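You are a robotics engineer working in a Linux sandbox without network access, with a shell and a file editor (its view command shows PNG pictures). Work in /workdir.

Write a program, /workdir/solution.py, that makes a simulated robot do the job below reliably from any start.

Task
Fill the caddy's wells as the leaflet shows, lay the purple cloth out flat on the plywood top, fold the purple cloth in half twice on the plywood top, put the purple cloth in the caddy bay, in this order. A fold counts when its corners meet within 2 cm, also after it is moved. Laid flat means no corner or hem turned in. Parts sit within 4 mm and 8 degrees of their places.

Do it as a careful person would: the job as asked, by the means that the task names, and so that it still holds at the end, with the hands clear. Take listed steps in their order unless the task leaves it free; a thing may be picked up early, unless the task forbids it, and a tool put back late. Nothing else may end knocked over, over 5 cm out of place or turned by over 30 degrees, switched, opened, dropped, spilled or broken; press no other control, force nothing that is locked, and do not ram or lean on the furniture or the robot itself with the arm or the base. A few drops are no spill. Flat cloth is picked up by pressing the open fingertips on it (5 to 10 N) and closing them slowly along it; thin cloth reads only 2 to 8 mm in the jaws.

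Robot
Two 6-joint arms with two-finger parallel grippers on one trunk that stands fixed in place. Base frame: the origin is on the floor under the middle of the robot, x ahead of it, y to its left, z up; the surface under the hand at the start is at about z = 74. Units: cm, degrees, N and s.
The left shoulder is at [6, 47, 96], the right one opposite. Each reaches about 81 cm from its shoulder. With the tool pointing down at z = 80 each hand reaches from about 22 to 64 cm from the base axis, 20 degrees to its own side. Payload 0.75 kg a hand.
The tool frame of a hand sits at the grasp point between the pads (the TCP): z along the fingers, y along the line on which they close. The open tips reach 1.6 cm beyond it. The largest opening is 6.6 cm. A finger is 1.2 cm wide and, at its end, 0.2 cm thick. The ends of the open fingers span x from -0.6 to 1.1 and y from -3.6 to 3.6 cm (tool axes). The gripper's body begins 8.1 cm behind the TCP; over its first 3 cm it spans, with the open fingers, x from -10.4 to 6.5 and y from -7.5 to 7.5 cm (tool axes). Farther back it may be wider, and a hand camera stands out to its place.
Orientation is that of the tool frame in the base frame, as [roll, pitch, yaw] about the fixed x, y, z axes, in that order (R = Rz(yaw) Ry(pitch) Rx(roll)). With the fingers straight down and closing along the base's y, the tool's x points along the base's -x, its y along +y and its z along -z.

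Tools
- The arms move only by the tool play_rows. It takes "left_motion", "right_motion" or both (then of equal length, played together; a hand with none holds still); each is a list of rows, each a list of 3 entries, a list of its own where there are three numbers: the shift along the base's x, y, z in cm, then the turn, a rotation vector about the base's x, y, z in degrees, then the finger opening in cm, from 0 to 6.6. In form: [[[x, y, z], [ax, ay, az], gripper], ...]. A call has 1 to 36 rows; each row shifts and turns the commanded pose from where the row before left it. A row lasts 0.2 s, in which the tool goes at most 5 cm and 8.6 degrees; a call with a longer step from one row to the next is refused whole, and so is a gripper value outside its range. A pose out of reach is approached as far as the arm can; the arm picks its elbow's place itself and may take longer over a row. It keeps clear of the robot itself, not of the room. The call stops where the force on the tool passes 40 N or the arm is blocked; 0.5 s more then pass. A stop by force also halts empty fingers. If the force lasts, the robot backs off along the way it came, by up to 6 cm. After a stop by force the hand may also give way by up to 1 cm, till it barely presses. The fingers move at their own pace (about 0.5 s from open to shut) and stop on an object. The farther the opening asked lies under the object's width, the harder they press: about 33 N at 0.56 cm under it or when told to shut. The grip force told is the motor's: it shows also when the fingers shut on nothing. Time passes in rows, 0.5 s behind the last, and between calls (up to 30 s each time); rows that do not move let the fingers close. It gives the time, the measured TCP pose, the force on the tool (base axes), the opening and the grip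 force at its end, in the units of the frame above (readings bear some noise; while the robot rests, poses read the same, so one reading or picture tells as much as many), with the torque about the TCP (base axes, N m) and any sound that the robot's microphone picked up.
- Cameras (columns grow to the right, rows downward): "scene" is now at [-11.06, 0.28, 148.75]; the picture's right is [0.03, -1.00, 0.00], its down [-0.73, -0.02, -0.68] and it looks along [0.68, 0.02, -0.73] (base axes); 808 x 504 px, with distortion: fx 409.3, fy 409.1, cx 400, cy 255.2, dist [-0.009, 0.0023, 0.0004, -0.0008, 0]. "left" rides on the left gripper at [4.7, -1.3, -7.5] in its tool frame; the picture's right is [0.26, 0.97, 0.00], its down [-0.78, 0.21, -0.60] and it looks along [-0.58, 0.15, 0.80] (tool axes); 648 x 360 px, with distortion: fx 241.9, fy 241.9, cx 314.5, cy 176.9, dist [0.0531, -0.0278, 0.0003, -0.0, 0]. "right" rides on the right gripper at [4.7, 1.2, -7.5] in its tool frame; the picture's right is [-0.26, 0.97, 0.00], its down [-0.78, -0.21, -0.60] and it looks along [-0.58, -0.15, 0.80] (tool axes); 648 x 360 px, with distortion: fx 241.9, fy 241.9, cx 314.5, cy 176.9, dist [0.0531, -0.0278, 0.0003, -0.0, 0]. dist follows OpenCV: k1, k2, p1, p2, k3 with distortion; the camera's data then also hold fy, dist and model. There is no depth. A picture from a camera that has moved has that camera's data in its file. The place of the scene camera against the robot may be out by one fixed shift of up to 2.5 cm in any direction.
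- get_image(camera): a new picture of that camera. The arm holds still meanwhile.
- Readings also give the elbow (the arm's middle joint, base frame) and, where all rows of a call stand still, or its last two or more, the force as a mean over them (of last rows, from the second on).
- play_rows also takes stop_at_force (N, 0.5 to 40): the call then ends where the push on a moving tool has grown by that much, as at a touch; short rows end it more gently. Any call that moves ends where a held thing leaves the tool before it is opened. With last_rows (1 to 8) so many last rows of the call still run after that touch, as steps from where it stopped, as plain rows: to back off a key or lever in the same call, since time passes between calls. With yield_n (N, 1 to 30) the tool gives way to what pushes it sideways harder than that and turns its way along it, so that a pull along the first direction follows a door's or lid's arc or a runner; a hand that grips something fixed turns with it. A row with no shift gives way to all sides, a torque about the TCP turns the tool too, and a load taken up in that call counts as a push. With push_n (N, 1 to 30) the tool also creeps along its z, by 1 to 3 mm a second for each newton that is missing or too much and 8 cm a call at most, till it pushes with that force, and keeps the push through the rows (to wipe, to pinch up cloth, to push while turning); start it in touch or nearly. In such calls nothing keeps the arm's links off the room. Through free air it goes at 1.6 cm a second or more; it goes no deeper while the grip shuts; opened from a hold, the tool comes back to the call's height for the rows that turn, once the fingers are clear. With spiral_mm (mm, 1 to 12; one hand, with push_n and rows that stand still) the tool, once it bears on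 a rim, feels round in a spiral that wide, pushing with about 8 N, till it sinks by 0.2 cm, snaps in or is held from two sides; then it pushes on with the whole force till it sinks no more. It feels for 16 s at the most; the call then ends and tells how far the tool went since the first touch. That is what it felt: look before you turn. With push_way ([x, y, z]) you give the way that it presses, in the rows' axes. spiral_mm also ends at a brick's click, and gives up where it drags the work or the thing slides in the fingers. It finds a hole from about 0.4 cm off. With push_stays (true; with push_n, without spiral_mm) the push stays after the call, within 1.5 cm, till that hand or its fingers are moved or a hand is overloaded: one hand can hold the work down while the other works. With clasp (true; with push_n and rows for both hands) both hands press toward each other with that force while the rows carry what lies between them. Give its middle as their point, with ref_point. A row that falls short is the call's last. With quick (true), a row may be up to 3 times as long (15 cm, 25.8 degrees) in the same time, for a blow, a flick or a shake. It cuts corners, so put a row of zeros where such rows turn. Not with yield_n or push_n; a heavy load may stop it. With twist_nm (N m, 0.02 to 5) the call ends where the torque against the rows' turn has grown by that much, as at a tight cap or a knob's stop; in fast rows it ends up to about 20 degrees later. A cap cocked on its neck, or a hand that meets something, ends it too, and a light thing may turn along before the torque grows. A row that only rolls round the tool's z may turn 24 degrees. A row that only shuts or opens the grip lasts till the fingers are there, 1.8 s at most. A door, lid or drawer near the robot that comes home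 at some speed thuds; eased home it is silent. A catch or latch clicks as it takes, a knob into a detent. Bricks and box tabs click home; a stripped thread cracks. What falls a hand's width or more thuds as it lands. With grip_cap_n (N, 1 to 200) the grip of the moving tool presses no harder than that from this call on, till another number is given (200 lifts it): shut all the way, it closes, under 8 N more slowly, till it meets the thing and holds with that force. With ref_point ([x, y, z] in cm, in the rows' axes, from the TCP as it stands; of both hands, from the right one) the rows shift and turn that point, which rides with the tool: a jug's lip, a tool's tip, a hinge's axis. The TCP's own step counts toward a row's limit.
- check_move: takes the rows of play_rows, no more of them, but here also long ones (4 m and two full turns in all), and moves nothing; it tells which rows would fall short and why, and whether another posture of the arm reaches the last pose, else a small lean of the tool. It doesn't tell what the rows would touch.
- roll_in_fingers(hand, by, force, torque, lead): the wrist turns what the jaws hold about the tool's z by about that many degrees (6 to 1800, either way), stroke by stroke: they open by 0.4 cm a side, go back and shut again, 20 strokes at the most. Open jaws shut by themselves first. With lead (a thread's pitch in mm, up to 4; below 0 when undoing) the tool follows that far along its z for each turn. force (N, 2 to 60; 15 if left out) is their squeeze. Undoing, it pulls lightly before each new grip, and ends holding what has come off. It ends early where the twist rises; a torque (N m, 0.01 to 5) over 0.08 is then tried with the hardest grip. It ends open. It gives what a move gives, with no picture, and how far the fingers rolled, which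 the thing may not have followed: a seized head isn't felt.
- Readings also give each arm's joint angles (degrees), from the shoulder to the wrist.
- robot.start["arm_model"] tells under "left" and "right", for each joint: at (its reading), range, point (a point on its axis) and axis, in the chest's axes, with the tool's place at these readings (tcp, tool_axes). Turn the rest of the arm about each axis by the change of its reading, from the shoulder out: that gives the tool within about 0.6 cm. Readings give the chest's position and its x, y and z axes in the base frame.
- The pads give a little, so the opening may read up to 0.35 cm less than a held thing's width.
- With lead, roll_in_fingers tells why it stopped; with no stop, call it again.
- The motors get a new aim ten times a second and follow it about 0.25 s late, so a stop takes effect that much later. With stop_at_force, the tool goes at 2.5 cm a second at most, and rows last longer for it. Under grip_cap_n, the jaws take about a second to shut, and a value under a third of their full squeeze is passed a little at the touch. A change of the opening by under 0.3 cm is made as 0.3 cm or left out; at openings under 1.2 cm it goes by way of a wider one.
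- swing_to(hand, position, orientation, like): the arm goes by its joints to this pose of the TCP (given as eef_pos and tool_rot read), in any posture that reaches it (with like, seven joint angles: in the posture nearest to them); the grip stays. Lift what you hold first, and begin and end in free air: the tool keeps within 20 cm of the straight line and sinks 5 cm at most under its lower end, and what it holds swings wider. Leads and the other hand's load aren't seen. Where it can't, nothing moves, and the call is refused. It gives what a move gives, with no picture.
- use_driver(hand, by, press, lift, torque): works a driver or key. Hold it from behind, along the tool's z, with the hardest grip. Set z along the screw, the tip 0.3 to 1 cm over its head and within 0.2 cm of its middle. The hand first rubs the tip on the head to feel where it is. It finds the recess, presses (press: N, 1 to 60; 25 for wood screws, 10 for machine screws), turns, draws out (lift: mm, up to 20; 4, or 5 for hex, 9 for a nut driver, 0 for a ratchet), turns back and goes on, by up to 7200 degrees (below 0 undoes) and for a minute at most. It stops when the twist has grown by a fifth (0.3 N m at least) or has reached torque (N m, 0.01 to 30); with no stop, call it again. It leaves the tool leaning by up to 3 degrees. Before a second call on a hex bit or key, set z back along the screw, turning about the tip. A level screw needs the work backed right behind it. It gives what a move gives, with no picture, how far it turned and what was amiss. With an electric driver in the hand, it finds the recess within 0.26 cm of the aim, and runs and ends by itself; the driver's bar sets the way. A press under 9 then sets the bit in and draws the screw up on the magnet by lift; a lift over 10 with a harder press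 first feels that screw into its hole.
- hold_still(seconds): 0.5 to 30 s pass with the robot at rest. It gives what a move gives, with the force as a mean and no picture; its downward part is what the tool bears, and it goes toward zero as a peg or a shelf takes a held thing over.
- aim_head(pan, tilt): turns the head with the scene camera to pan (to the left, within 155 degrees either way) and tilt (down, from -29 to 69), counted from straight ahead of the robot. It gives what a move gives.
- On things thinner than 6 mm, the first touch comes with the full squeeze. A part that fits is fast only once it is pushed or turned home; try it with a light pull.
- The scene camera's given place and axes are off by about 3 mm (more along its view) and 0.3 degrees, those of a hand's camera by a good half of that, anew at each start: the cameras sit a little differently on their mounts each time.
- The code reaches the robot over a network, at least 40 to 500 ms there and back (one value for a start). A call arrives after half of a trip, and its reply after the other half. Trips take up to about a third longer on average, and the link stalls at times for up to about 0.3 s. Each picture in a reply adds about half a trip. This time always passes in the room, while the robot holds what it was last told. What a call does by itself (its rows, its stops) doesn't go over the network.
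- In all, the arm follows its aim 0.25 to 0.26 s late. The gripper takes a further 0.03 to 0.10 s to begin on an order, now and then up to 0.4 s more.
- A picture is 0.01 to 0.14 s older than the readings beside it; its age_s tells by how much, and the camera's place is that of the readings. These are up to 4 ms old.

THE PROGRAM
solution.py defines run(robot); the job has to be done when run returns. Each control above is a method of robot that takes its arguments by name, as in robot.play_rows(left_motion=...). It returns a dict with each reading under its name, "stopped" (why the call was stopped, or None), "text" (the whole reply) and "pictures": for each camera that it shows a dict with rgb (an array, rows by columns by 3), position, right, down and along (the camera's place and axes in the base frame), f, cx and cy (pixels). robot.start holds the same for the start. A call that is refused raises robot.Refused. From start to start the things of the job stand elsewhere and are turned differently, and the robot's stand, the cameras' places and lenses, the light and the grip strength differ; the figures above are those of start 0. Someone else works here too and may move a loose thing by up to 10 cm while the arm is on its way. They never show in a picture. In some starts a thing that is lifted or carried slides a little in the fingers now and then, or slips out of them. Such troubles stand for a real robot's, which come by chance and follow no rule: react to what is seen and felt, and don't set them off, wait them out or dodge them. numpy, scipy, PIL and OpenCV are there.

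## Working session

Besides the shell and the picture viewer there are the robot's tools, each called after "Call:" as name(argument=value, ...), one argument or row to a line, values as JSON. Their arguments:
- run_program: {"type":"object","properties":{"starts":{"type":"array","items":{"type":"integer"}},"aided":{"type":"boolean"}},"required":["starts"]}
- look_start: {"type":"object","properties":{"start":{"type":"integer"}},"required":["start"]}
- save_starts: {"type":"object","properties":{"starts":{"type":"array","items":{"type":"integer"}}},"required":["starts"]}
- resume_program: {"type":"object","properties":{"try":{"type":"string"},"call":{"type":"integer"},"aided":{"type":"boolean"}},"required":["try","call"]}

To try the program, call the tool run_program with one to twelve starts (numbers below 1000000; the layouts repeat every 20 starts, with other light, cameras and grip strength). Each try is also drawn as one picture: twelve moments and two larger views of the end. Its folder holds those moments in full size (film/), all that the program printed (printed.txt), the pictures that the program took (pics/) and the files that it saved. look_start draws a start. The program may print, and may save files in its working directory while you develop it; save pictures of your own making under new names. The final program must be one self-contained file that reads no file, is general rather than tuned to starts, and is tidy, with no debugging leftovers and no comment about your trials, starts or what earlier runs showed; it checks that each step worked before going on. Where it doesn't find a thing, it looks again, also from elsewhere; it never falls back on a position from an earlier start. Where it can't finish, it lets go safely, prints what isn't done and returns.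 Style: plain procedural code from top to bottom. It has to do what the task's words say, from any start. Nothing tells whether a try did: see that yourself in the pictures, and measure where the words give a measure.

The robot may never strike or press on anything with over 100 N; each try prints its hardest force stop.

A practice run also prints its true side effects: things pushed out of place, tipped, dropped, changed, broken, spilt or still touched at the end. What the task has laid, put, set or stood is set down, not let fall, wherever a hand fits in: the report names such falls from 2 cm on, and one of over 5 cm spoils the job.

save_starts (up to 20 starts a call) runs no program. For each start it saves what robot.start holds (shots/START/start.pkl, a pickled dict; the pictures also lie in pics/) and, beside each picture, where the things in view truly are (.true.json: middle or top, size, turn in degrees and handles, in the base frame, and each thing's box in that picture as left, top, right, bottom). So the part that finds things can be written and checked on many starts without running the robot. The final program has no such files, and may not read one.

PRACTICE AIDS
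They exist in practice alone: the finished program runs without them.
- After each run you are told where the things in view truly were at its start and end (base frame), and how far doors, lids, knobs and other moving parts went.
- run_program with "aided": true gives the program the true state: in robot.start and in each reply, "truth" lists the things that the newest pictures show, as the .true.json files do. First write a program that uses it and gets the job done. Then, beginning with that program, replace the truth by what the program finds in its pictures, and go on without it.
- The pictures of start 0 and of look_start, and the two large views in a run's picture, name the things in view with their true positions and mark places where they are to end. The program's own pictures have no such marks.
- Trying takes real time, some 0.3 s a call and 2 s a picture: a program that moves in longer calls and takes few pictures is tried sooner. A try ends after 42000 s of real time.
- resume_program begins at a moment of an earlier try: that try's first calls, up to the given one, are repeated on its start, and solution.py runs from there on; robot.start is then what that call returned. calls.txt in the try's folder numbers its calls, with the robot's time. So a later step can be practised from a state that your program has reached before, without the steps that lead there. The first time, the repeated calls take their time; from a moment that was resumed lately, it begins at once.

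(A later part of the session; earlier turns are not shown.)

```bash
cd /workdir; cat exp_c5.py src/clothsee.py src/dev.py
```

```text
H = 'left'


def true_corners(job):
    return np.array(job['robot'].truth['purple cloth']['own_corners']) + job['shift']


def see(job, tag):
    move(job, H, [leaning(job, H, np.array([33.0, 58, 106]), job.get('az', 0))], step=4.8, turn=8)
    o = outline_of(scene_look(job), job['table'] + 0.3)
    if o is None:
        park(job, H); o = outline_of(scene_look(job), job['table'] + 0.3)
    if o is None: return None
    t = job['robot'].truth['purple cloth']; c = true_corners(job)
    note('SEE', tag, 'open', t['lies_open'], 'area', area_of(o) / CLOTH_SIDE ** 2, 'top', t['top_z'], c.round(1), 'sides', np.linalg.norm(c - np.roll(c, 1, 0), axis=1).round(1))
    return o


def pose_cost(job, xy, rot):
    pos = at_height(xy, job['table']) - rot @ TIP
    q = joints_at(job, H, pos, rot)
    mount = pos + rot @ np.array([-14, 0, -11.0])
    return 0.05 * abs(q[5]) + 20 * max(0, 3 - joint_margin(q)) + 8 * max(0, 23 - mount[0]) + 8 * max(0, 79 - mount[2])


def pinch_rot(job, xy, ridge, slack=(0, 15, -15, 30, -30, 50, -50, 70, -70)):
    best = (np.inf,)
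    for tilt in (0, 8, -8, 16, -16, 24, -24, 32):
        for off in slack:
            for flip in (0, 180):
                rot = tool_rot(ridge + off + flip, tilt)
                cost = abs(tilt) + 0.5 * abs(off) + pose_cost(job, xy, rot)
                if cost < best[0]:
                    best = (cost, rot, wrap(ridge + off + flip))
    return best[1], best[2]


def hand_outline(job, xy, rot):
    pos = at_height(xy, job['table']) + rot @ np.array([1.5, 0, -12.0])
    move(job, H, [(pos, rot)], grip=FULL_OPEN, step=4.8, turn=8, rest=1)
    cam = hand_look(job, H)
    o = outline_of(cam, job['table'] + 0.3)
    if o is None:
        return None, None
    cam['hidden'] = cv2.dilate(cam['hidden'], np.ones((7, 7), np.uint8))
    ok = visible(cam, project(cam, np.c_[o, np.full(len(o), job['table'] + 0.3)]))
    return o, ndimage.minimum_filter1d(ok, 9, mode='wrap')


def closer_tip(job, tip):
    o, ok = hand_outline(job, tip['xy'], pinch_rot(job, tip['xy'], tip['inward'])[0])
    good = [] if o is None else [(np.linalg.norm(k['xy'] - tip['xy']) + abs(wrap(k['inward'] - tip['inward'])) / 20 + k['angle'] / 50, k['index'], k) for k in tips_of(o, 3, 150) if ok[k['index']]]
    if not good or min(good)[0] > 12:
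        note('no closer tip'); return tip
    note('closer', min(good)[2]['xy'] - tip['xy'])
    return min(good)[2]


def closer_edge(job, xy, inward, rot):
    o, ok = hand_outline(job, xy, rot)
    if o is None: return xy
    rel = turned(o - xy, -inward)
    near = ok & (np.abs(rel[:, 1]) < 1.0) & (np.abs(rel[:, 0]) < 4)
    if not near.any(): note('no closer edge'); return xy
    note('closer edge', np.median(rel[near, 0]))
    return xy + direction(inward) * np.median(rel[near, 0])


def held(job, xy, height, az):
    pos, rot = leaning(job, H, at_height(xy, job['table'] + height + 1.5), az)
    return leaning(job, H, at_height(xy, job['table'] + height) - rot @ TIP, az)


def carry(job, poses, **options):
    for _ in range(3):
        if not move(job, H, poses, **options) or job[H]['opening'] < 0.08:
            break
        here = tool_pose(job, H)[0]
        k = int(np.argmin([np.linalg.norm(p[0] - here) for p in poses]))
        poses = poses[min(k + (k + 1 < len(poses) and np.linalg.norm(poses[k + 1][0] - here) < np.linalg.norm(poses[k + 1][0] - poses[k][0])), len(poses) - 1):]
    note('carried', job[H]['opening'])
    return job[H]['opening'] > 0.08


def let_go(job, back, opening=3.5):
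    set_grip(job, H, opening, 1)
    pos, rot = aimed_pose(job, H)
    move(job, H, [(pos + at_height(direction(back) * 1.5, 2.5), rot), (pos + at_height(direction(back) * 2, 11), rot)])
    job['az'] = float(np.clip(heading(-rot[:, 0]), -100, 100))


def pinch(job, xy_for, rot, openings):
    for attempt, opening in enumerate(openings):
        xy = xy_for(opening)
        pos = at_height(xy, job['table']) - rot @ TIP
        pos[2] += abs(rot[2, 0]) * 0.5
        move(job, H, [(pos + (4 if attempt == 0 else 1.8) * UP, rot), (pos + 0.2 * UP, rot)], grip=opening, step=2.5)
        t0 = job['time']
        play(job, H, still_rows(opening, 2) + [(np.zeros(3), np.zeros(3), g) for g in np.linspace(opening, 0, 6)[1:]] + still_rows(0, 1), push_n=6, push_way=[0, 0, -1])
        if job[H]['grip'] > 0 or job[H]['opening'] > 1.2: set_grip(job, H, 0, 1)
        note('pinch', attempt, 'from', opening, xy, 'pressed', tool_pose(job, H)[0] - pos, 'opening', job[H]['opening'], 'dt', job['time'] - t0)
        if job[H]['opening'] > 0.08:
            return xy
        move(job, H, [(pos + 1.8 * UP, rot)])
        set_grip(job, H, FULL_OPEN, 1)
    move(job, H, [(pos + 9 * UP, rot)], grip=FULL_OPEN)
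    return None


def bay_of(job):
    return job['caddy']['pos'][:2] - [6.4, 0]


def hand_free(job, xy):
    bay = bay_of(job)
    leaflet = np.linalg.norm(np.maximum([bay[0] + 28 - xy[0], xy[1] - bay[1] - 32], 0))
    return (xy[0] >= max(29, bay[0] - 11) and 25 < np.linalg.norm(xy - SHOULDER[H][:2]) < 68 and bay[1] + 17 < xy[1] < bay[1] + 71 and leaflet > 5)


def outside(job, o):
    x, y = (o - bay_of(job)).T
    return np.max([np.maximum(-13.6, 21 - bay_of(job)[0]) - x, y - 74, np.minimum(11 - y, 23 - x), np.minimum(x - 31, 32 - y)])


def room(job, o, xy, way, need):
    limit = max(outside(job, o) + 0.3, 1.0)
    free = [d for d in np.arange(0, need + 0.1, 1.0) if hand_free(job, xy + direction(way) * d) and outside(job, o + direction(way) * d) <= limit]
    return max(free, default=0.0)


def hang_lay(job, tip, reverse):
    tip = closer_tip(job, tip)
    rot, az = pinch_rot(job, tip['xy'] + direction(tip['inward']) * 3, tip['inward'])
    xy = pinch(job, lambda g: tip['xy'] + direction(tip['inward']) * (g / 2 + 0.5), rot, (4.2, 5.4, 6.6))
    if xy is None: return None
    bay = bay_of(job)
    mid = np.array([np.clip(bay[0] + 9, 46, 53), bay[1] + (44 if job['top'] else 59)])
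    way = 0
    az2 = wrap((0 if reverse else 180) + az - tip['inward'])
    if abs(az2) > 90:
        way = 180; az2 = wrap(az2 + 180)
    end = mid + direction(way) * 17.5
    start = end - direction(way) * 41
    if job['shake']:
        at = np.array([45, mid[1] - 8])
        carry(job, [held(job, xy, 16, az), held(job, at, 40, az2)], step=4.2, rest=2)
        scene_look(job); note('hang', true_corners(job).round(0))
        up = np.array([-3, 0, 11.0]); z = np.zeros(3)
        play(job, H, [(d, z, 0) for d in (up, z, -up, z, up, z, -up, z, z, z)], quick=True)
        scene_look(job); note('shaken', true_corners(job).round(0))
    low = 4 if reverse else 1
    poses = [held(job, xy, 16, az)] * (not job['shake']) + [held(job, start, 39, az2), held(job, end - direction(way) * 3, low + 2, az2), held(job, end, low, az2)]
    note('lay', way, reverse, end, az, az2, [round(joint_margin(joints_at(job, H, *p))) for p in poses])
    ok = carry(job, poses, step=4.2)
    let_go(job, way)
    return (end, way) if ok else None


def leading_point(job, o, start, way, mode):
    rel = turned(o - start, -way)
    lead = np.argmax(rel[:, 0] - 1.0 * np.abs(rel[:, 1]))
    tips = [k for k in tips_of(o, 3.5, 112) if np.linalg.norm(k['xy'] - o[lead]) < 5 and abs(wrap(k['inward'] - way - 180)) < 50]
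    return tips[0] if tips else {'xy': o[lead], 'inward': way + 180, 'angle': 180}


def drag(job, o, tip, way, need, mode):
    way = max((way + d for d in (0, 6, -6, 12, -12, 20, -20, 30, -30)), key=lambda w: room(job, o, tip['xy'] + direction(tip['inward']) * 3, w, need) - 0.25 * abs(w - way))
    if tip['angle'] < 180:
        tip = closer_tip(job, tip)
    else:
        tip = dict(tip, xy=closer_edge(job, tip['xy'], tip['inward'], pinch_rot(job, tip['xy'], way)[0]))
    inward = direction(tip['inward'])
    if mode == 'pinch':
        rot, az = pinch_rot(job, tip['xy'] + inward * 3.5, tip['inward'] + 90)
        xy = pinch(job, lambda g: tip['xy'] + inward * (g / 2 + (1.2 if tip['angle'] < 180 else 0.6)), rot, (5.2, 6.6))
        if xy is None: return
        length = room(job, o, xy, way, need)
        note('drag', mode, xy, 'way', way, 'need', need, 'room', length, 'tip', tip['angle'])
        end = xy + direction(way) * length
        carry(job, [held(job, xy + direction(way) * min(3, length), 1.5, az), held(job, end, 1.2, az)], step=2.5, rest=1)
        let_go(job, way)
    else:
        opening = 0 if mode == 'shut' else 3.0
        xy = tip['xy'] + inward * (3.2 if tip['angle'] < 180 else 2.2)
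        rot, az = pinch_rot(job, xy, way)
        length = room(job, o, xy, way, need)
        note('drag', mode, xy, 'way', way, 'need', need, 'room', length, 'tip', tip['angle'])
        end = xy + direction(way) * length
        a, b = held(job, xy, 0.3, az), held(job, end, 0.3, az)
        move(job, H, [(a[0] + 4 * UP, a[1]), a], grip=opening, step=2.5)
        t0 = job['time']
        move(job, H, [a, a, b], step=2.2, rest=1, push_n=job['force'], push_way=[0, 0, -1])
        note('slid', tool_pose(job, H)[0] - b[0], job['time'] - t0)
        pos, rot = tool_pose(job, H)
        move(job, H, [(pos + 10 * UP, rot)])


def flip(job, corner):
    n = unit(corner['goal'] - corner['near']); d = corner['depth']; way = heading(n)
    at = corner['near'] - n * max(d - 5, d / 2)
    rot, az = pinch_rot(job, at, way + 90)
    hand_outline(job, at, rot)
    note('flip', at, corner['goal'], d, true_corners(job).round(0))
    xy = pinch(job, lambda g: at, rot, (4.6, 6.0))
    if xy is None: return
    goal = corner['goal'] - n * 1.0
    span = np.linalg.norm(goal - xy)
    carry(job, [held(job, xy + (goal - xy) * 0.25, 0.35 * span, az), held(job, xy + (goal - xy) * 0.7, 0.4 * span, az), held(job, goal, 4.5, az)], step=2.5, rest=1)
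    let_go(job, way)


def square_of(o):
    middle, yaw, support = fit_square(o)
    gap = np.linalg.norm(o[::2, None] - o[None, ::2], axis=2)
    i, j = np.unravel_index(np.argmax(gap), gap.shape)
    if support < 42:
        middle, yaw = (o[2 * i] + o[2 * j]) / 2, heading(o[2 * i] - o[2 * j]) + 45
    corners = []
    tips = tips_of(o, 3.5, 108)
    for goal in box_corners(middle, yaw, (CLOTH_SIDE, CLOTH_SIDE)):
        near = o[np.argmin(np.linalg.norm(o - goal, axis=1))]
        own = [k for k in tips if np.linalg.norm(k['xy'] - near) < 2.5 and abs(wrap(k['inward'] - heading(middle - goal))) < 35]
        depth = np.linalg.norm(goal - near) * (cv2.pointPolygonTest(o.astype(np.float32), tuple(goal.tolist()), False) < 0)
        corners.append({'goal': goal, 'near': near, 'depth': depth, 'tip': own[0] if own else None})
    note('square', 'support', support, 'long', gap.max(), [(round(c['depth'], 1), c['tip'] is not None) for c in corners])
    return middle, yaw, corners


def fold(job, middle, ways, length, mode):
    T = job['table']
    options = []
    for way in ways:
        edge = middle - direction(way) * length / 2
        far = middle + direction(way) * length / 2
        for az in (way + 90, way - 90):
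            for t in (0, 10, -10, 20, -20):
                options.append((pose_cost(job, edge, tool_rot(az, t)) + pose_cost(job, far, tool_rot(az, t)) + abs(t), way, az, t))
    cost, way, az, t = min(options)
    u = direction(way)
    edge = closer_edge(job, middle - u * length / 2, way, tool_rot(az, t))
    outer = (0.5, -0.6)[mode]
    note('fold mode', mode, 'way', way, 'cost', cost, az, t, edge, 'high', job['high'])
    xy = pinch(job, lambda g: edge + u * (g / 2 + outer), tool_rot(az, t), (5.0, 6.6))
    if xy is None: return
    h = job['high']
    poses = [held(job, edge + u * s, z, az) for s, z in ((6, 0.55 * h), (11, h), (18, h), (length - 5, 0.7 * h), (length - 1.5, 2.5))]
    carry(job, poses[:3], step=2); scene_look(job); note('halfway', true_corners(job).round(1))
    carry(job, poses[3:], step=2, rest=1); scene_look(job); note('before release', true_corners(job).round(1))
    let_go(job, way)
    return way


def run(robot):
    robot = _Spy(robot)
    job = new_job(robot)
    code = int(round(robot.truth['purple cloth']['centre'][0] * 10 + robot.truth['purple cloth']['centre'][1] * 10))
    mode, job['top'], job['shake'], job['force'], job['high'] = VARIANTS.get(code, ('open', False, True, 5, 9))
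    note('variant', code, VARIANTS.get(code))
    move_together(job, {h: [(PARK[h], tool_rot(0))] for h in HANDS}, step=4.8, turn=8)
    find_caddy(job)
    bay = np.array(robot.truth['caddy bay']['top'])
    job['shift'] = job['caddy']['pos'] - (bay + [6.4, 0, -0.4])
    calibrate(job, H, 92)
    o = see(job, 'start')
    last = None; lays = 0; flat = False; flips = 0
    for action in range(9):
        share = area_of(o) / CLOTH_SIDE ** 2
        middle, yaw, corners = square_of(o)
        flaps = [c for c in corners if c['tip'] is None and c['depth'] > 2]
        if robot.truth['purple cloth']['lies_open'] > 0.955 and not flaps:
            flat = True; break
        if share < 0.36 or lays < 2:
            anchor = middle_of(o) + [-3, -3] if last is None else last[0]
            tip = max(tips_of(o), key=lambda k: np.linalg.norm(k['xy'] - anchor) - k['angle'] / 30)
            last = hang_lay(job, tip, job['top'] and lays > 0)
            lays += last is not None
        elif flaps and job['top'] and flips < 4:
            flip(job, max(flaps, key=lambda c: c['depth'])); flips += 1
        elif flaps:
            plans = []
            for c in flaps:
                way = heading(c['near'] - c['goal']); need = 2 * c['depth'] + 11
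                tip = leading_point(job, o, c['near'], way, mode)
                have = max(room(job, o, tip['xy'] + direction(tip['inward']) * 3, way + d, need) - 0.25 * abs(d) for d in (0, 12, -12, 25, -25))
                plans.append((have / need + c['depth'] / 40, have, need, way, tip))
            _, have, need, way, tip = max(plans, key=lambda p: p[0])
            if have < 0.45 * need:
                way += 180
                drag(job, o, leading_point(job, o, middle_of(o), way, mode), way, need - have, mode)
            else:
                drag(job, o, tip, way, need, mode)
        else:
            c = max([c for c in corners if c['tip']], key=lambda c: c['depth'] + room(job, o, c['tip']['xy'] + direction(c['tip']['inward']) * 3, c['tip']['inward'] + 180, 8) / 3)
            drag(job, o, c['tip'], c['tip']['inward'] + 180, c['depth'] + 6, mode)
        o = see(job, action)
        if o is None: return
    else:
        flat = robot.truth['purple cloth']['lies_open'] > 0.9
    if flat:
        middle, yaw, _ = fit_square(o)
        note('flat sides', np.ptp(turned(o, -yaw), axis=0))
        way = fold(job, middle, [yaw + 90 * k for k in range(4)], CLOTH_SIDE, code % 2)
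        o = see(job, 'fold1')
        if way is not None:
            rel = turned(o, -way); m = turned((rel.max(0) + rel.min(0)) / 2, way)
            hand_outline(job, m + direction(way) * 6, pinch_rot(job, m, way)[0])
            fold(job, m, [way + 90, way - 90], CLOTH_SIDE, 1)
            o = see(job, 'fold2')
            hand_outline(job, middle_of(o), pinch_rot(job, middle_of(o), way)[0])


VARIANTS = {735: ('open', 0, 1, 5, 9), 749: ('shut', 0, 1, 5, 6), 825: ('pinch', 0, 1, 5, 9), 658: ('open', 1, 1, 5, 6), 787: ('open', 0, 0, 8, 9), 702: ('shut', 0, 1, 3, 9), 534: ('pinch', 0, 1, 5, 6), 588: ('shut', 1, 1, 5, 9), 800: ('open', 0, 1, 3, 6), 698: ('pinch', 0, 0, 5, 9), 778: ('pinch', 1, 0, 5, 9), 827: ('shut', 0, 0, 8, 6)}


# -------------------------------------------------------- seeing the cloth

CLOTH_SIDE = 30.0


def tints(cam, neutral):
    """Red and blue against green, as logarithms, with the camera's colour cast taken out."""
    rgb = cv2.GaussianBlur(cam["rgb"].astype(np.float32), (0, 0), 0.7) + 4
    return np.log(rgb[..., [0, 2]] / rgb[..., 1:2]) - neutral


def neutral_of(cam):
    """The camera's colour cast, read from the grey things in the picture."""
    values = tints(cam, 0)[::3, ::3].reshape(-1, 2)
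    neutral = np.zeros(2)
    for width in (0.2, 0.12, 0.08):
        near = values[np.linalg.norm(values - neutral, axis=1) < width]
        if len(near) > 100:
            neutral = np.median(near, 0)
    return neutral.astype(np.float32)


def purple_mask(cam):
    """The pixels of the largest purple thing in the picture."""
    red, blue = np.moveaxis(tints(cam, neutral_of(cam)), 2, 0)
    loose = cv2.morphologyEx(((blue > 0.08) & (red > 0.03)).astype(np.uint8), cv2.MORPH_OPEN, np.ones((2, 2), np.uint8))
    loose = np.roll(loose, (-1, -1), (0, 1)) | loose
    loose &= ((blue > 0.08) & (red > 0.03))
    count, labels = cv2.connectedComponents(cv2.morphologyEx(loose, cv2.MORPH_CLOSE, np.ones((3, 3), np.uint8)))
    sure = np.bincount(labels[(blue > 0.3) & (red > 0.14) & (red < blue + 0.15)], minlength=count)
    sure[0] = 0
    return ndimage.binary_fill_holes((sure > max(40, 0.15 * sure.max()))[labels]).astype(np.uint8)


def outline_of(cam, z):
    """The cloth's outline on the level plane z: points 0.25 cm apart, anticlockwise; None if it isn't in view."""
    smooth = cv2.GaussianBlur(cv2.resize(purple_mask(cam) * 255, None, fx=3, fy=3, interpolation=cv2.INTER_LINEAR), (0, 0), 1.2)
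    contours, _ = cv2.findContours((smooth > 110).astype(np.uint8), cv2.RETR_EXTERNAL, cv2.CHAIN_APPROX_NONE)
    if not contours:
        return None
    points = on_plane(cam, (max(contours, key=cv2.contourArea)[:, 0] - 1) / 3, z)[:, :2]
    if cv2.contourArea(points.astype(np.float32), True) < 0:
        points = points[::-1]
    points = ndimage.gaussian_filter1d(points, 1.5, axis=0, mode="wrap")
    along = np.r_[0, np.cumsum(np.linalg.norm(np.roll(points, -1, 0) - points, axis=1))]
    steps = np.arange(0, along[-1], 0.25)
    return np.stack([np.interp(steps, along[:-1], points[:, k], period=along[-1]) for k in (0, 1)], 1)


def area_of(outline):
    return cv2.contourArea(outline.astype(np.float32))


def middle_of(outline):
    moments = cv2.moments(outline.astype(np.float32))
    return np.array([moments["m10"], moments["m01"]]) / max(moments["m00"], 1e-6)


def tips_of(outline, arm=3.5, bluntest=142):
    """The outline's outward corners: place, opening angle and the direction into the cloth."""
    span = int(arm / 0.25)
    ahead, behind = np.roll(outline, -span, 0) - outline, np.roll(outline, span, 0) - outline
    angle = np.degrees(np.arctan2(ahead[:, 0] * behind[:, 1] - ahead[:, 1] * behind[:, 0], np.sum(ahead * behind, 1))) % 360
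    found = np.flatnonzero((angle == ndimage.minimum_filter1d(angle, span + 1, mode="wrap")) & (angle < bluntest))
    return [{"xy": outline[k], "angle": float(angle[k]), "inward": heading(ahead[k]) + angle[k] / 2, "index": int(k)}
            for k in found]


def turned(points, deg):
    return np.asarray(points, float) @ rot_z(deg)[:2, :2].T


def box_corners(middle, yaw, size):
    return middle + turned(np.array([[1, 1], [-1, 1], [-1, -1], [1, -1]]) * np.asarray(size) / 2, yaw)


def fit_square(outline):
    """Where the cloth would lie with its flaps opened: middle, yaw, and the length of outline that runs on its hems."""
    tangent = np.roll(outline, -4, 0) - np.roll(outline, 4, 0)
    tangent /= np.maximum(np.linalg.norm(tangent, axis=1, keepdims=True), 1e-6)
    half = CLOTH_SIDE / 2
    best = (-np.inf,)
    for yaw in np.arange(-45, 45, 1.0):
        points, along = turned(outline, -yaw), np.abs(turned(tangent, -yaw))
        score, middle = 0.0, []
        for axis in (0, 1):
            low, high = points[:, axis].min(), points[:, axis].max()
            shifts = np.r_[low + half + np.arange(0, 1.6, 0.25), high - half - np.arange(0, 1.6, 0.25), (low + high) / 2]
            beyond = np.abs(points[:, axis] - shifts[:, None]) - half
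            merit = 0.25 * np.sum(np.exp(-(beyond / 0.7) ** 2) * (along[:, axis] < 0.3) - np.clip(beyond - 0.8, 0, 3), 1)
            score += merit.max()
            middle.append(shifts[np.argmax(merit)])
        best = max(best, (score, yaw, *middle))
    return turned(best[2:], best[1]), best[1], best[0]


def gaps_of(outline, middle, yaw):
    """The parts of the square that the cloth doesn't cover, deepest first: depth, the deepest point and the fold's middle."""
    cell = 0.2
    count = int(CLOTH_SIDE / cell)
    covered = np.zeros((count, count), np.uint8)
    cv2.fillPoly(covered, [(turned(outline - middle, -yaw)[:, ::-1] / cell + count / 2 - 0.5).round().astype(np.int32)], 1)
    depth = cv2.distanceTransform(1 - covered, cv2.DIST_L2, 5) * cell
    labels, found = ndimage.label(depth > 0.9)
    gaps = []
    for label in range(1, found + 1):
        cells = np.argwhere(labels == label)
        depths = depth[labels == label]
        points = middle + turned((cells + 0.5 - count / 2) * cell, yaw)
        gaps.append({"depth": float(depths.max()), "far": points[np.argmax(depths)], "area": len(cells) * cell ** 2,
                     "middle": np.average(points, 0, depths)})
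    return sorted(gaps, key=lambda gap: -gap["depth"])


# DEV-ONLY
import pickle as _pickle, time as _time
_REC = []
_T0 = _time.time()
_LOG = [None]


def note(*a):
    if _LOG[0] is None:
        _LOG[0] = open('log.txt', 'a')
    t = _REC[-1]['t'] if _REC else 0
    print('[%d %.0f %.0f]' % (len([r for r in _REC if r['name'] != 'start']), t, _time.time() - _T0),
          *[np.round(x, 2).tolist() if isinstance(x, (np.ndarray, float, np.floating)) else x for x in a], file=_LOG[0], flush=True)


class _Spy:
    def __init__(self, robot):
        self._r = robot
        self.start = robot.start
        self.Refused = robot.Refused
        self.truth = {}
        self._f = open('rec.pkl', 'wb')
        self._keep('start', {}, robot.start)

    def _keep(self, name, k, r):
        d = {a: b for a, b in r.items() if a != 'pictures'}
        d['pictures'] = {c: {a: b for a, b in p.items() if a != 'rgb'} for c, p in (r.get('pictures') or {}).items()}
        rec = dict(name=name, args=k, reply=d, t=r.get('t', _REC[-1]['t'] if _REC else 0), real=_time.time() - _T0)
        for t in r.get('truth') or []:
            self.truth[t['name']] = t
        _REC.append(rec)
        _pickle.dump(rec, self._f)
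        self._f.flush()

    def __getattr__(self, name):
        fn = getattr(self._r, name)

        def call(**k):
            r = fn(**k)
            self._keep(name, k, r)
            return r
        return call
```

```bash
cd /workdir; cat src/caddy.py src/items.py src/calib.py; cat mk.sh fake.py dev0.py tv.py
```

```text
# ------------------------------------------------- the caddy and its wells

CADDY_HALF, CADDY_HEIGHT, BAY_END, BAY_FLOOR, WALL = (16.6, 10.4), 3.0, 3.4, 0.4, 0.6
WELLS = {"tin": ((12.81, 6.42), (5.78,)), "blue": ((13.21, -0.81), (4.67,)), "green": ((13.2, -7.23), (3.97, 4.0)),
         "red": ((6.61, 6.81), (2.8, 5.22)), "teal": ((6.81, 0.79), (3.58,)), "orange": ((6.81, -3.83), (2.68,)),
         "white": ((6.81, -8.14), (4.39, 2.41))}


def line_edges(a, b, normal, step):
    count = max(2, int(np.linalg.norm(np.subtract(b, a)) / step))
    share = (np.arange(count)[:, None] + 0.5) / count
    points = np.array(a, float) + share * np.subtract(b, a)
    return np.hstack([points, np.tile(unit(np.subtract(b, a)), (count, 1)), np.tile(normal, (count, 1))])


def rim_edges(middle, size, z, step):
    """Points round a circle or a rectangle: place, tangent and outward normal in each row."""
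    if len(size) == 1:
        turn = np.linspace(0, 2 * np.pi, max(12, int(np.pi * size[0] / step)), endpoint=False)
        out = np.stack([np.cos(turn), np.sin(turn), 0 * turn], 1)
        return np.hstack([at_height(middle, z) + out * size[0] / 2, np.cross(UP, out), out])
    sides = []
    for out in np.array([[1.0, 0, 0], [0, 1, 0], [-1, 0, 0], [0, -1, 0]]):
        along = np.cross(UP, out)
        half = np.array([size[0], size[1], 0]) / 2
        mid = at_height(middle, z) + out * half
        sides.append(line_edges(mid - along * (half - 0.15), mid + along * (half - 0.15), out, step))
    return np.vstack(sides)


def caddy_edges(caddy, eye, step=0.45):
    """The caddy's edges as seen from eye, with normals that point to the brighter side."""
    turn = rot_z(caddy["yaw"])
    local_eye = turn.T @ (eye - caddy["pos"])
    parts = [rim_edges(middle, size, CADDY_HEIGHT, step) for middle, size in WELLS.values()]
    top = rim_edges((0, 0), 2 * np.array(CADDY_HALF), CADDY_HEIGHT, 1.6 * step)
    facing = np.sum((local_eye - top[:, :3]) * top[:, 6:9], 1) > 0
    foot = top[facing] - [0, 0, CADDY_HEIGHT, 0, 0, 0, 0, 0, 0]
    brow = top[facing & (top[:, 0] > BAY_END)] * [1, 1, 1, 1, 1, 1, -1, -1, -1]
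    inner = CADDY_HALF[1] - WALL - 0.3
    parts += [top[~facing], foot, brow,
              line_edges((BAY_END, -inner, CADDY_HEIGHT), (BAY_END, inner, CADDY_HEIGHT), (1, 0, 0), step)]
    edges = np.vstack(parts).reshape(-1, 3, 3) @ turn.T
    edges[:, 0] += caddy["pos"]
    firmness = np.ones(len(edges))
    start = sum(len(part) for part in parts[:-3])
    firmness[start:start + len(foot)] = 0.15
    return edges.reshape(-1, 9), firmness


def grey_of(cam):
    return cv2.GaussianBlur(cam["rgb"].astype(np.float32).mean(2), (0, 0), 0.6)


def edge_field(cam, blur):
    """Brightness gradients, flattened so that weak and strong edges count alike."""
    level = cv2.GaussianBlur(np.log(grey_of(cam) + 8), (0, 0), blur)
    field = np.dstack([cv2.Sobel(level, cv2.CV_32F, 1, 0), cv2.Sobel(level, cv2.CV_32F, 0, 1)]) * (blur / 8)
    field /= np.linalg.norm(field, axis=2, keepdims=True) + 0.05
    if "hidden" in cam:
        field[cam["hidden"] > 0] = 0
    field[[0, -1]] = 0
    field[:, [0, -1]] = 0
    return field


def coarse_turn(cam, caddy, span):
    """The camera turned, by up to span degrees, to where the caddy's edges match best."""
    edges, _ = caddy_edges(caddy, cam["pos"], 0.9)
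    _, normals = edge_pixels(cam, edges)
    field = edge_field(cam, 2.2)
    local = (edges[:, :3] - cam["pos"]) @ cam["axes"].T
    near = local[:, 2] > 0.45 * np.linalg.norm(local, axis=1)
    grid = np.arange(-span, span + 0.01, 0.75)
    turns = np.array([(a, b, c) for a in grid for b in grid for c in (-2.5, 0, 2.5)])
    turned = np.einsum("kij,nj->kni", Rotation.from_rotvec(turns, degrees=True).as_matrix(), local[near])
    pixels = project(dict(cam, pos=np.zeros(3), axes=np.eye(3)), turned)
    score = np.sum(sample(field, pixels) * normals[near], (1, 2)) * (1 - 0.1 * np.sum(turns ** 2, 1) / span ** 2)
    return dict(cam, axes=rot_vec(turns[np.argmax(score)]) @ cam["axes"])


def shifted_caddy(caddy, change):
    return {"pos": caddy["pos"] + [change[0], change[1], 0], "yaw": caddy["yaw"] + change[2]}


def caddy_point(caddy, x, y, z=0.0):
    return caddy["pos"] + rot_z(caddy["yaw"]) @ np.array([x, y, z], float)


def fit_caddy(cam, caddy, spread, reaches=(7, 5, 3, 2, 2), start=None):
    """Lay the caddy's model on the picture by moving the camera (6 values) and the caddy (3), within spread.

    Gives the camera, the caddy, the camera's information matrix, how many edge points agree, and their share."""
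    grey = grey_of(cam)
    prior = np.diag(1 / np.asarray(spread, float) ** 2)
    change = np.zeros(9)
    if start is not None:
        change[:6] = np.r_[start["pos"] - cam["pos"], vec_rot(start["axes"].T @ cam["axes"])]
    for reach in reaches:
        now, placed = moved(cam, change[:6]), shifted_caddy(caddy, change[6:])
        edges, firmness = caddy_edges(placed, now["pos"])
        pixels, normals = edge_pixels(now, edges)
        use = visible(cam, pixels) & ((edges[:, :3] - now["pos"]) @ now["axes"][2] > 3)
        if use.sum() < 20:
            return cam, caddy, np.zeros((6, 6)), 0, 0.0
        steps, values = profiles(grey, pixels[use], normals[use], reach)
        offset, height = best_peak(steps, values[:, 4:] - values[:, :-4])
        contrast = height / (values.min(1) + 10)
        weights = firmness[use] * np.clip((contrast - 0.04) / 0.15, 0, 1)
        local = (edges[use, :3] - placed["pos"]) @ rot_z(placed["yaw"])

        def pixels_of(c):
            trial = shifted_caddy(caddy, c[6:])
            return project(moved(cam, c[:6]), trial["pos"] + local @ rot_z(trial["yaw"]).T)

        change, gained, miss = solve_edges(pixels_of, change, pixels[use] + normals[use] * offset[:, None],
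                                           normals[use], weights, prior, np.zeros(9), 0.45 * reach)
    agree = (np.abs(miss) < 0.8) & (contrast > 0.06)
    return (moved(cam, change[:6]), shifted_caddy(caddy, change[6:]), gained[:6, :6],
            int(agree.sum()), float(agree.mean()))


def top_view(cam, image, x_range, y_range, z, cell):
    """The image resampled on a level plane: rows run along x, columns along y."""
    xs, ys = np.arange(*x_range, cell), np.arange(*y_range, cell)
    grid = np.stack(np.meshgrid(xs, ys, [z], indexing="ij"), -1)[:, :, 0]
    pixels = project(cam, grid).astype(np.float32)
    return cv2.remap(image, pixels, None, cv2.INTER_LINEAR, borderMode=cv2.BORDER_REPLICATE), grid, pixels


def search_caddy(cam, table_z):
    """Rough place of the caddy: a dark slab with bright sides, then its edges."""
    cell = 0.5
    grey, grid, _ = top_view(cam, grey_of(cam), (5, 100), (-70, 60), table_z + CADDY_HEIGHT, cell)
    dark = np.clip(2.4 - 3 * grey / np.median(grey[grid[..., 0] > 25]), -1, 1).astype(np.float32)
    u, v = np.meshgrid(np.arange(-20, 20.1, cell), np.arange(-20, 20.1, cell), indexing="ij")
    best = (-np.inf,)
    for yaw in range(-40, 41, 5):
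        x, y = np.tensordot(rot_z(-yaw)[:2, :2], np.stack([u, v]), 1)
        beyond = np.maximum(np.abs(x) - CADDY_HALF[0], np.abs(y) - CADDY_HALF[1])
        slab = (x > -6) * ((beyond < 0) * 0.5 - ((beyond > 0.5) & (beyond < 3)))
        score = cv2.matchTemplate(dark, slab.astype(np.float32), cv2.TM_CCORR)
        i, j = np.unravel_index(np.argmax(score), score.shape)
        best = max(best, (score[i, j], yaw, i + len(u) // 2, j + len(u) // 2))
    rough = {"pos": at_height(grid[best[2], best[3]], table_z), "yaw": float(best[1])}
    field = edge_field(cam, 1.3)
    steps = np.arange(-2.4, 2.41, 0.3)
    shifts = np.array([(a, b, 0) for a in steps for b in steps])
    best = (-np.inf,)
    for turn in np.arange(-6, 6.1, 2):
        edges, _ = caddy_edges(shifted_caddy(rough, (0, 0, turn)), cam["pos"], 0.9)
        _, normals = edge_pixels(cam, edges)
        score = np.sum(sample(field, project(cam, edges[:, :3] + shifts[:, None])) * normals, (1, 2))
        best = max(best, (score.max(), *shifts[np.argmax(score), :2], turn))
    return shifted_caddy(rough, best[1:])


# --------------------------------------------------------------- the parts

# Each part is a stack of pieces: (diameter or two side lengths, foot, top, radius of the edges).
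PARTS = {"tin": [((5.6,), 0.0, 3.75, 0.17), ((5.62,), 3.75, 4.8, 0.05)],
         "blue": [((4.48,), 0.0, 9.2, 0.2), ((4.18,), 9.2, 11.2, 0.14)],
         "green": [((3.8, 3.8), 0.0, 7.25, 0.4), ((2.1,), 7.25, 9.2, 0.08)],
         "red": [((2.6, 5.0), 0.0, 7.82, 0.38), ((2.1,), 7.82, 9.8, 0.1)],
         "teal": [((3.39,), 0.0, 8.0, 0.22), ((2.1,), 8.0, 10.0, 0.12)],
         "orange": [((2.48,), 0.0, 4.8, 0.2), ((2.1,), 4.8, 6.8, 0.08)],
         "white": [((4.2, 2.2), 0.0, 5.8, 0.33)]}


def piece_distance(piece, local):
    """Signed distance from points, in the part's own axes, to one piece of it."""
    size, foot, top, _ = piece
    rise = np.abs(local[..., 2] - (foot + top) / 2) - (top - foot) / 2
    if len(size) == 1:
        gaps = np.stack([np.hypot(local[..., 0], local[..., 1]) - size[0] / 2, rise], -1)
    else:
        gaps = np.stack([np.abs(local[..., 0]) - size[0] / 2, np.abs(local[..., 1]) - size[1] / 2, rise], -1)
    return np.linalg.norm(np.maximum(gaps, 0), axis=-1) + np.minimum(gaps.max(-1), 0)


def piece_corners(piece):
    size, foot, top, _ = piece
    if len(size) == 1:
        ring = [direction(turn) * size[0] / 2 for turn in range(0, 360, 20)]
    else:
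        ring = [(a * size[0] / 2, b * size[1] / 2) for a in (-1, 1) for b in (-1, 1)]
    return np.array([at_height(point, z) for point in ring for z in (foot, top)])


def piece_outline(piece, eye, step):
    """The outline of one piece as seen from eye, in the part's own axes, with outward normals."""
    size, foot, top, radius = piece
    core = np.array(size) - 2 * radius
    low, high = foot + radius, top - radius
    found = []
    for z, way in ((low, -1), (high, 1)):
        rim = rim_edges((0, 0), core, z, step)
        side_seen = np.sum((eye - rim[:, :3]) * rim[:, 6:9], 1) > 0
        rim[:, 8] = way
        found.append(rim[side_seen != (way * (eye[2] - z) > 0)])
    if len(size) == 1:
        spread = math.degrees(math.acos(min(1.0, core[0] / 2 / max(math.hypot(eye[0], eye[1]), 1e-6))))
        posts = [direction(heading(eye) + side * spread) * core[0] / 2 for side in (-1, 1) if spread > 0]
    else:
        posts = [np.array([a, b]) * core / 2 for a in (-1, 1) for b in (-1, 1)
                 if (a * eye[0] > core[0] / 2) != (b * eye[1] > core[1] / 2)]
    found += [line_edges(at_height(post, low), at_height(post, high), at_height(unit(post), 0), step) for post in posts]
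    edges = np.vstack(found)
    normal = np.cross(edges[:, 3:6], eye - edges[:, :3])
    normal *= (np.sign(np.sum(normal * edges[:, 6:9], 1)) / np.linalg.norm(normal, axis=1))[:, None]
    return np.hstack([edges[:, :3] + radius * normal, edges[:, 3:6], normal])


def part_outline(name, pos, rot, eye, step=0.25):
    """The visible outlines of a part's pieces, in the base frame."""
    eye = rot.T @ (eye - pos)
    pieces = PARTS[name]
    found = []
    for piece in pieces:
        edges = piece_outline(piece, eye, step)
        way = eye - edges[:, :3]
        way /= np.linalg.norm(way, axis=1, keepdims=True)
        sight = edges[:, None, :3] + way[:, None] * np.arange(0.1, 9, 0.3)[:, None]
        for other in pieces:
            if other is not piece:
                keep = piece_distance(other, sight).min(1) > -0.02
                edges, sight = edges[keep], sight[keep]
        found.append(edges)
    edges = np.vstack(found).reshape(-1, 3, 3) @ rot.T
    edges[:, 0] += pos
    return edges.reshape(-1, 9)


def blot_part(mask, cam, name, pos, rot, grow=0):
    for piece in PARTS[name]:
        blot(mask, cam, pos + piece_corners(piece) @ rot.T, grow)


def fit_part(cam, name, pos, rot, spread, reaches=(6, 4, 2.5, 2), pivot=0.0, start=None):
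    """Lay a part's outline on the picture by a shift and a turn about its axis' point at height pivot.

    Gives its pose, the number of outline points that agree and their share."""
    colours = cv2.GaussianBlur(cam["rgb"].astype(np.float32), (0, 0), 0.6)
    prior = np.diag(1 / np.asarray(spread, float) ** 2)

    def placed(c):
        turned = rot_vec(c[3:]) @ rot
        return pos + c[:3] + (rot - turned)[:, 2] * pivot, turned

    change = np.zeros(6) if start is None else np.array(start, float)
    for reach in reaches:
        now_pos, now_rot = placed(change)
        edges = part_outline(name, now_pos, now_rot, cam["pos"])
        pixels, normals = edge_pixels(cam, edges)
        use = visible(cam, pixels)
        if use.sum() < 12:
            return pos, rot, 0, 0.0
        steps, values = profiles(colours, pixels[use], normals[use], reach)
        offset, height = best_peak(steps, np.linalg.norm(values[:, 4:] - values[:, :-4], axis=2))
        contrast = height / (np.linalg.norm(values, axis=2).mean(1) + 20)
        weights = np.clip((contrast - 0.04) / 0.15, 0, 1) * 0.5
        local = (edges[use, :3] - now_pos) @ now_rot

        def pixels_of(c):
            trial_pos, trial_rot = placed(c)
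            return project(cam, trial_pos + local @ trial_rot.T)

        change, _, miss = solve_edges(pixels_of, change, pixels[use] + normals[use] * offset[:, None],
                                      normals[use], weights, prior, np.zeros(6), 0.5 * reach)
    agree = (np.abs(miss) < 1.0) & (contrast > 0.08)
    fit_part.last = (edges[use], pixels[use] + normals[use] * offset[:, None], normals[use], weights, miss)  # DEV
    return *placed(change), int(agree.sum()), float(agree.mean())


# ------------------------------------------ fitting the arms to the caddy

# Views of the caddy for an arm: turn from the line shoulder-caddy, tilt of the tool, distance of the camera.
CALIBRATION_VIEWS = [(0, 12, 29), (-65, 8, 26), (-35, 32, 23), (0, 40, 31), (35, 32, 23), (65, 8, 26)]


def find_caddy(job):
    """Find the caddy in the scene picture, trying other head poses if need be."""
    for pan, tilt in ((0, 49), (-12, 45), (12, 54), (0, 40)):
        take_readings(job, job["robot"].aim_head(pan=pan, tilt=tilt))
        job["scene_error"] = np.zeros(6)
        cam = scene_look(job)
        fitted, caddy, _, count, share = fit_caddy(cam, search_caddy(cam, job["table"]),
                                                   [0.01, 0.01, 1.5, 0.3, 0.3, 0.01, 3, 3, 5], (4, 3, 2, 2))
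        note("caddy", caddy["pos"], caddy["yaw"], count, share)
        if count > 120 and share > 0.6:
            job["caddy"] = caddy
            job["scene_error"] = np.r_[fitted["pos"] - cam["pos"], vec_rot(fitted["axes"].T @ cam["axes"])]
            return fitted
    return None


def add_sighting(job, cam, settled):
    """Fit the hand's camera to the caddy it sees, and the arm's errors to all such fits."""
    arm = job[cam["hand"]]
    spread = [0.6] * 3 + [1.5] * 3 if settled else [1.8] * 3 + [4.0] * 3
    start = coarse_turn(cam, job["caddy"], 3.0 if settled else 10.5)
    fitted, _, information, count, share = fit_caddy(cam, job["caddy"], spread + [1e-3] * 3, start=start)
    if count < 150 or share < 0.65:
        note("no sighting", count, share)
        return False
    doubt = 0.3 * np.linalg.inv(information + 1e-3 * np.eye(6)) + np.diag([0.02] * 3 + [0.05] * 3) ** 2
    sightings = arm["sightings"] + [(cam["q"], fitted["pos"], fitted["axes"], np.linalg.cholesky(np.linalg.inv(doubt)).T)]
    errors, misses = fit_errors(cam["hand"], arm["errors"], arm["mount"], sightings)
    note("sighting", count, share, "shift", fitted["pos"] - cam["pos"], "misses", misses.round(1))
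    if misses.max() > 7:
        return False
    arm.update(errors=errors, sightings=sightings)
    return True


def calibration_pose(job, hand, swing, tilt, distance, height):
    """The reachable pose above height that is nearest to the wanted view of the caddy."""
    target = caddy_point(job["caddy"], 6, 0, CADDY_HEIGHT)
    toward = heading(target - SHOULDER[hand])
    best = (np.inf, None)
    for share in (1.0, 0.8, 0.6, 0.4):
        for more_tilt in (0, 7, 14, 21, 28):
            for farther in (0, 3, 6, 10, 15):
                pos, rot = viewing_pose(job, hand, target, distance + farther,
                                        tool_rot(toward + swing * share, tilt + more_tilt))
                cost = 30 * (1 - share) + 0.5 * more_tilt + farther
                if (cost < best[0] and pos[2] > height and 23 < pos[0] < target[0] + 7
                        and joint_margin(joints_at(job, hand, pos, rot)) > 3):
                    best = (cost, (pos, rot))
    return best[1]


def calibrate(job, hand, height):
    """Look at the caddy from several sides to learn where the hand truly is."""
    for view in CALIBRATION_VIEWS:
        pose = calibration_pose(job, hand, *view, height)
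        if pose is not None:
            move(job, hand, [pose], grip=FULL_OPEN, step=4.8, turn=8.0, rest=2)
            add_sighting(job, hand_look(job, hand), len(job[hand]["sightings"]) >= 3)
    return len(job[hand]["sightings"]) >= 3
#!/bin/sh
# mk.sh exp.py : dev build
cd /workdir
cat $(for m in $(cat src/ORDER); do echo src/$m.py; done) src/dev.py "$@" > solution.py && python3 -m py_compile solution.py && wc -l solution.py
# dry run of solution.py against a kinematic fake (replays recorded pictures): catches plain errors
import sys,os,numpy as np,lib0
from runlib import *
src=open('/workdir/solution.py').read();G={};exec(compile(src,'solution.py','exec'),G)
R=recs('/workdir/runs/'+sys.argv[1],False);os.chdir('/tmp')
class Fake:
    class Refused(Exception): pass
    def __init__(s):
        s.start=R[0]['reply'];[getrgb(p) for p in s.start['pictures'].values()]
        s.pose={h:G['reading'](s.start,h) for h in ('left','right')};s.g={'left':6.6,'right':6.6};s.t=0
        s.pics={c:[r['reply'] for r in R[1:] if c in r['reply']['pictures']] for c in ('scene','left','right')}
    def rep(s):
        d=dict(t=s.t,stopped=None,text='',pictures={})
        for h,(p,r) in s.pose.items():
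            d.update({h+'_eef_pos':list(p),h+'_tool_rot':list(G['Rotation'].from_matrix(r).as_euler('xyz',degrees=True)),h+'_opening':max(.2,s.g[h]),h+'_contact_force':[0,0,0],h+'_gripper_force':0})
        return d
    def play_rows(s,**k):
        for h in s.pose:
            rows=k.get(h+'_motion',[]);assert len(rows)<=36
            for a,b,g in rows:
                assert np.linalg.norm(a)<=5*(3 if k.get("quick") else 1) and np.linalg.norm(b)<=8.6*(3 if k.get("quick") else 1) and 0<=g<=6.6,(a,b,g)
                s.pose[h]=(s.pose[h][0]+a,G['rot_vec'](b)@s.pose[h][1]);s.g[h]=g;s.t+=.2
        return s.rep()
    def aim_head(s,**k): return s.rep()
    def hold_still(s,**k): return s.rep()
    def get_image(s,camera):
        L=s.pics[camera];r=L.pop(0) if len(L)>1 else L[0];getrgb(r['pictures'][camera]);return r
if os.path.exists('log.txt'): os.remove('log.txt')
G['run'](Fake())
import time,types,sys,lib0,pickle
from runlib import *
for _f in open('/workdir/src/ORDER').read().split(): exec(compile(open(f'/workdir/src/{_f}.py').read(),_f+'.py','exec'))
np.set_printoptions(precision=2,suppress=True,linewidth=200)
def note(*a): pass
def grid(ims,cols,f='tmp/a.png'):
    H=max(i.shape[0] for i in ims);W=max(i.shape[1] for i in ims)
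    ims=[np.pad(i,((0,H-i.shape[0]),(0,W-i.shape[1]),(0,0))) for i in ims]
    while len(ims)%cols: ims.append(ims[0]*0)
    cv2.imwrite(f,np.vstack([np.hstack(ims[k:k+cols]) for k in range(0,len(ims),cols)])[:,:,::-1])
def cloth_tile(cam,t,label,size=260,half=24,shift=0):
    o=outline_of(cam,74.3)
    if o is None: return np.zeros((size,size,3),np.uint8)
    c=(o.max(0)+o.min(0))/2;cell=2*half/size
    im=top_view(cam,cam['rgb'],(c[0]-half,c[0]+half-cell/2),(c[1]-half,c[1]+half-cell/2),74.3,cell)[0][::-1,::-1].copy()
    im=np.clip(im*(150/max(np.percentile(im.mean(2),80),1)),0,255).astype(np.uint8)
    px=lambda p:tuple(int(round(v)) for v in (size-1-(p[1]-c[1]+half)/cell,size-1-(p[0]-c[0]+half)/cell))
    for p in o[::4]: cv2.circle(im,px(p),0,(255,255,255),-1)
    for k in tips_of(o):
        cv2.line(im,px(k['xy']),px(k['xy']+direction(k['inward'])*2),(255,0,0),1);cv2.putText(im,'%d'%k['angle'],px(k['xy']-direction(k['inward'])*2+[-.5,1.5]),0,.33,(0,0,0),1)
    if t:
        for j,p in enumerate(np.array(t['own_corners'])+shift): cv2.circle(im,px(p),3,(0,255,0),1)
    cv2.putText(im,'%s %.2f/%s'%(label,area_of(o)/784,t['lies_open'] if t else ''),(3,12),0,.42,(255,255,0),1)
    return im
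def cloth_of(r):
    t=[t for t in r['reply'].get('truth',[]) if t['name']=='purple cloth'];return t[0] if t else None
def square_tile(cam,t,label,size=260,half=26):
    o=outline_of(cam,74.3)
    im=cloth_tile(cam,t,label,size,half)
    if o is None: return im
    c=(o.max(0)+o.min(0))/2;cell=2*half/size
    px=lambda p:tuple(int(round(v)) for v in (size-1-(p[1]-c[1]+half)/cell,size-1-(p[0]-c[0]+half)/cell))
    m,yaw,sc=fit_square(o)
    cv2.polylines(im,[np.array([px(p) for p in box_corners(m,yaw,(28,28))])],True,(0,255,255),1)
    G=gaps_of(o,m,yaw)
    cv2.putText(im,'%.0f %s'%(sc,[round(g['depth'],1) for g in G[:4]]),(3,size-5),0,.42,(0,0,0),1)
    return im
# tv.py cols size dirs : top views of the scene pictures taken with the hand open and away; red = cloth contact path that follows
from dev0 import *
cols,size=int(sys.argv[1]),int(sys.argv[2]);out=[]
for d in sys.argv[3:]:
    sl='0:'
    if ':' in d: d,sl=d.split(':',1)
    R=recs('runs/'+d,False);A=[];last=R[0]['reply']
    for i,r in enumerate(R):
        if 'left_eef_pos' in r['reply']: last=r['reply']
        if r['name']=='get_image' and 'scene' in r['reply']['pictures'] and (last['left_eef_pos'][1]>54 and last['left_eef_pos'][0]<36 or 'all' in sl): A.append((i,r))
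    P=eval('P[%s]'%sl.replace('all',''),dict(P=A[1:]))
    bay=[t for t in R[0]['reply']['truth'] if t['name']=='caddy bay'][0]['top']
    for i,r in P:
        cam=camera_of(getrgb(r['reply']['pictures']['scene']));t=cloth_of(r)
        x0,y0,W=22,bay[1]+8,66;cell=W/size;H=int(size*.86)
        im=top_view(cam,cam['rgb'],(x0,x0+H*cell-cell/2),(y0,y0+W-cell/2),74.5,cell)[0][::-1,::-1].copy()
        im=np.clip(im*(150/max(np.percentile(im.mean(2),70),1)),0,255).astype(np.uint8)
        px=lambda p:(int(size-1-(p[1]-y0)/cell),int(H-1-(p[0]-x0)/cell))
        if t:
            for j,p in enumerate(t['own_corners']): cv2.putText(im,str(j),(px(p)[0]-3,px(p)[1]+3),0,.35,(0,255,0) if p[2]<74.25 else (255,255,255),1)
        nxt=[k for k,_ in A if k>i]
        path=[q['reply']['left_eef_pos'] for q in R[i:(nxt[0] if nxt else len(R))] if q['reply'].get('left_opening',9)<1.5 and q['reply']['left_eef_pos'][2]<84 or q['reply'].get('left_eef_pos',[0,0,99])[2]<77]
        if path:
            cv2.circle(im,px(path[0]),3,(255,0,0),1);cv2.polylines(im,[np.array([px(p) for p in path])],False,(255,0,0),1)
        cv2.putText(im,'%s c%d %s'%(d.split('start')[1],i,t['lies_open'] if t else ''),(3,12),0,0.42,(255,255,0),1);out.append(im)
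    while len(out)%cols: out.append(out[0]*0)
grid(out,cols)
```

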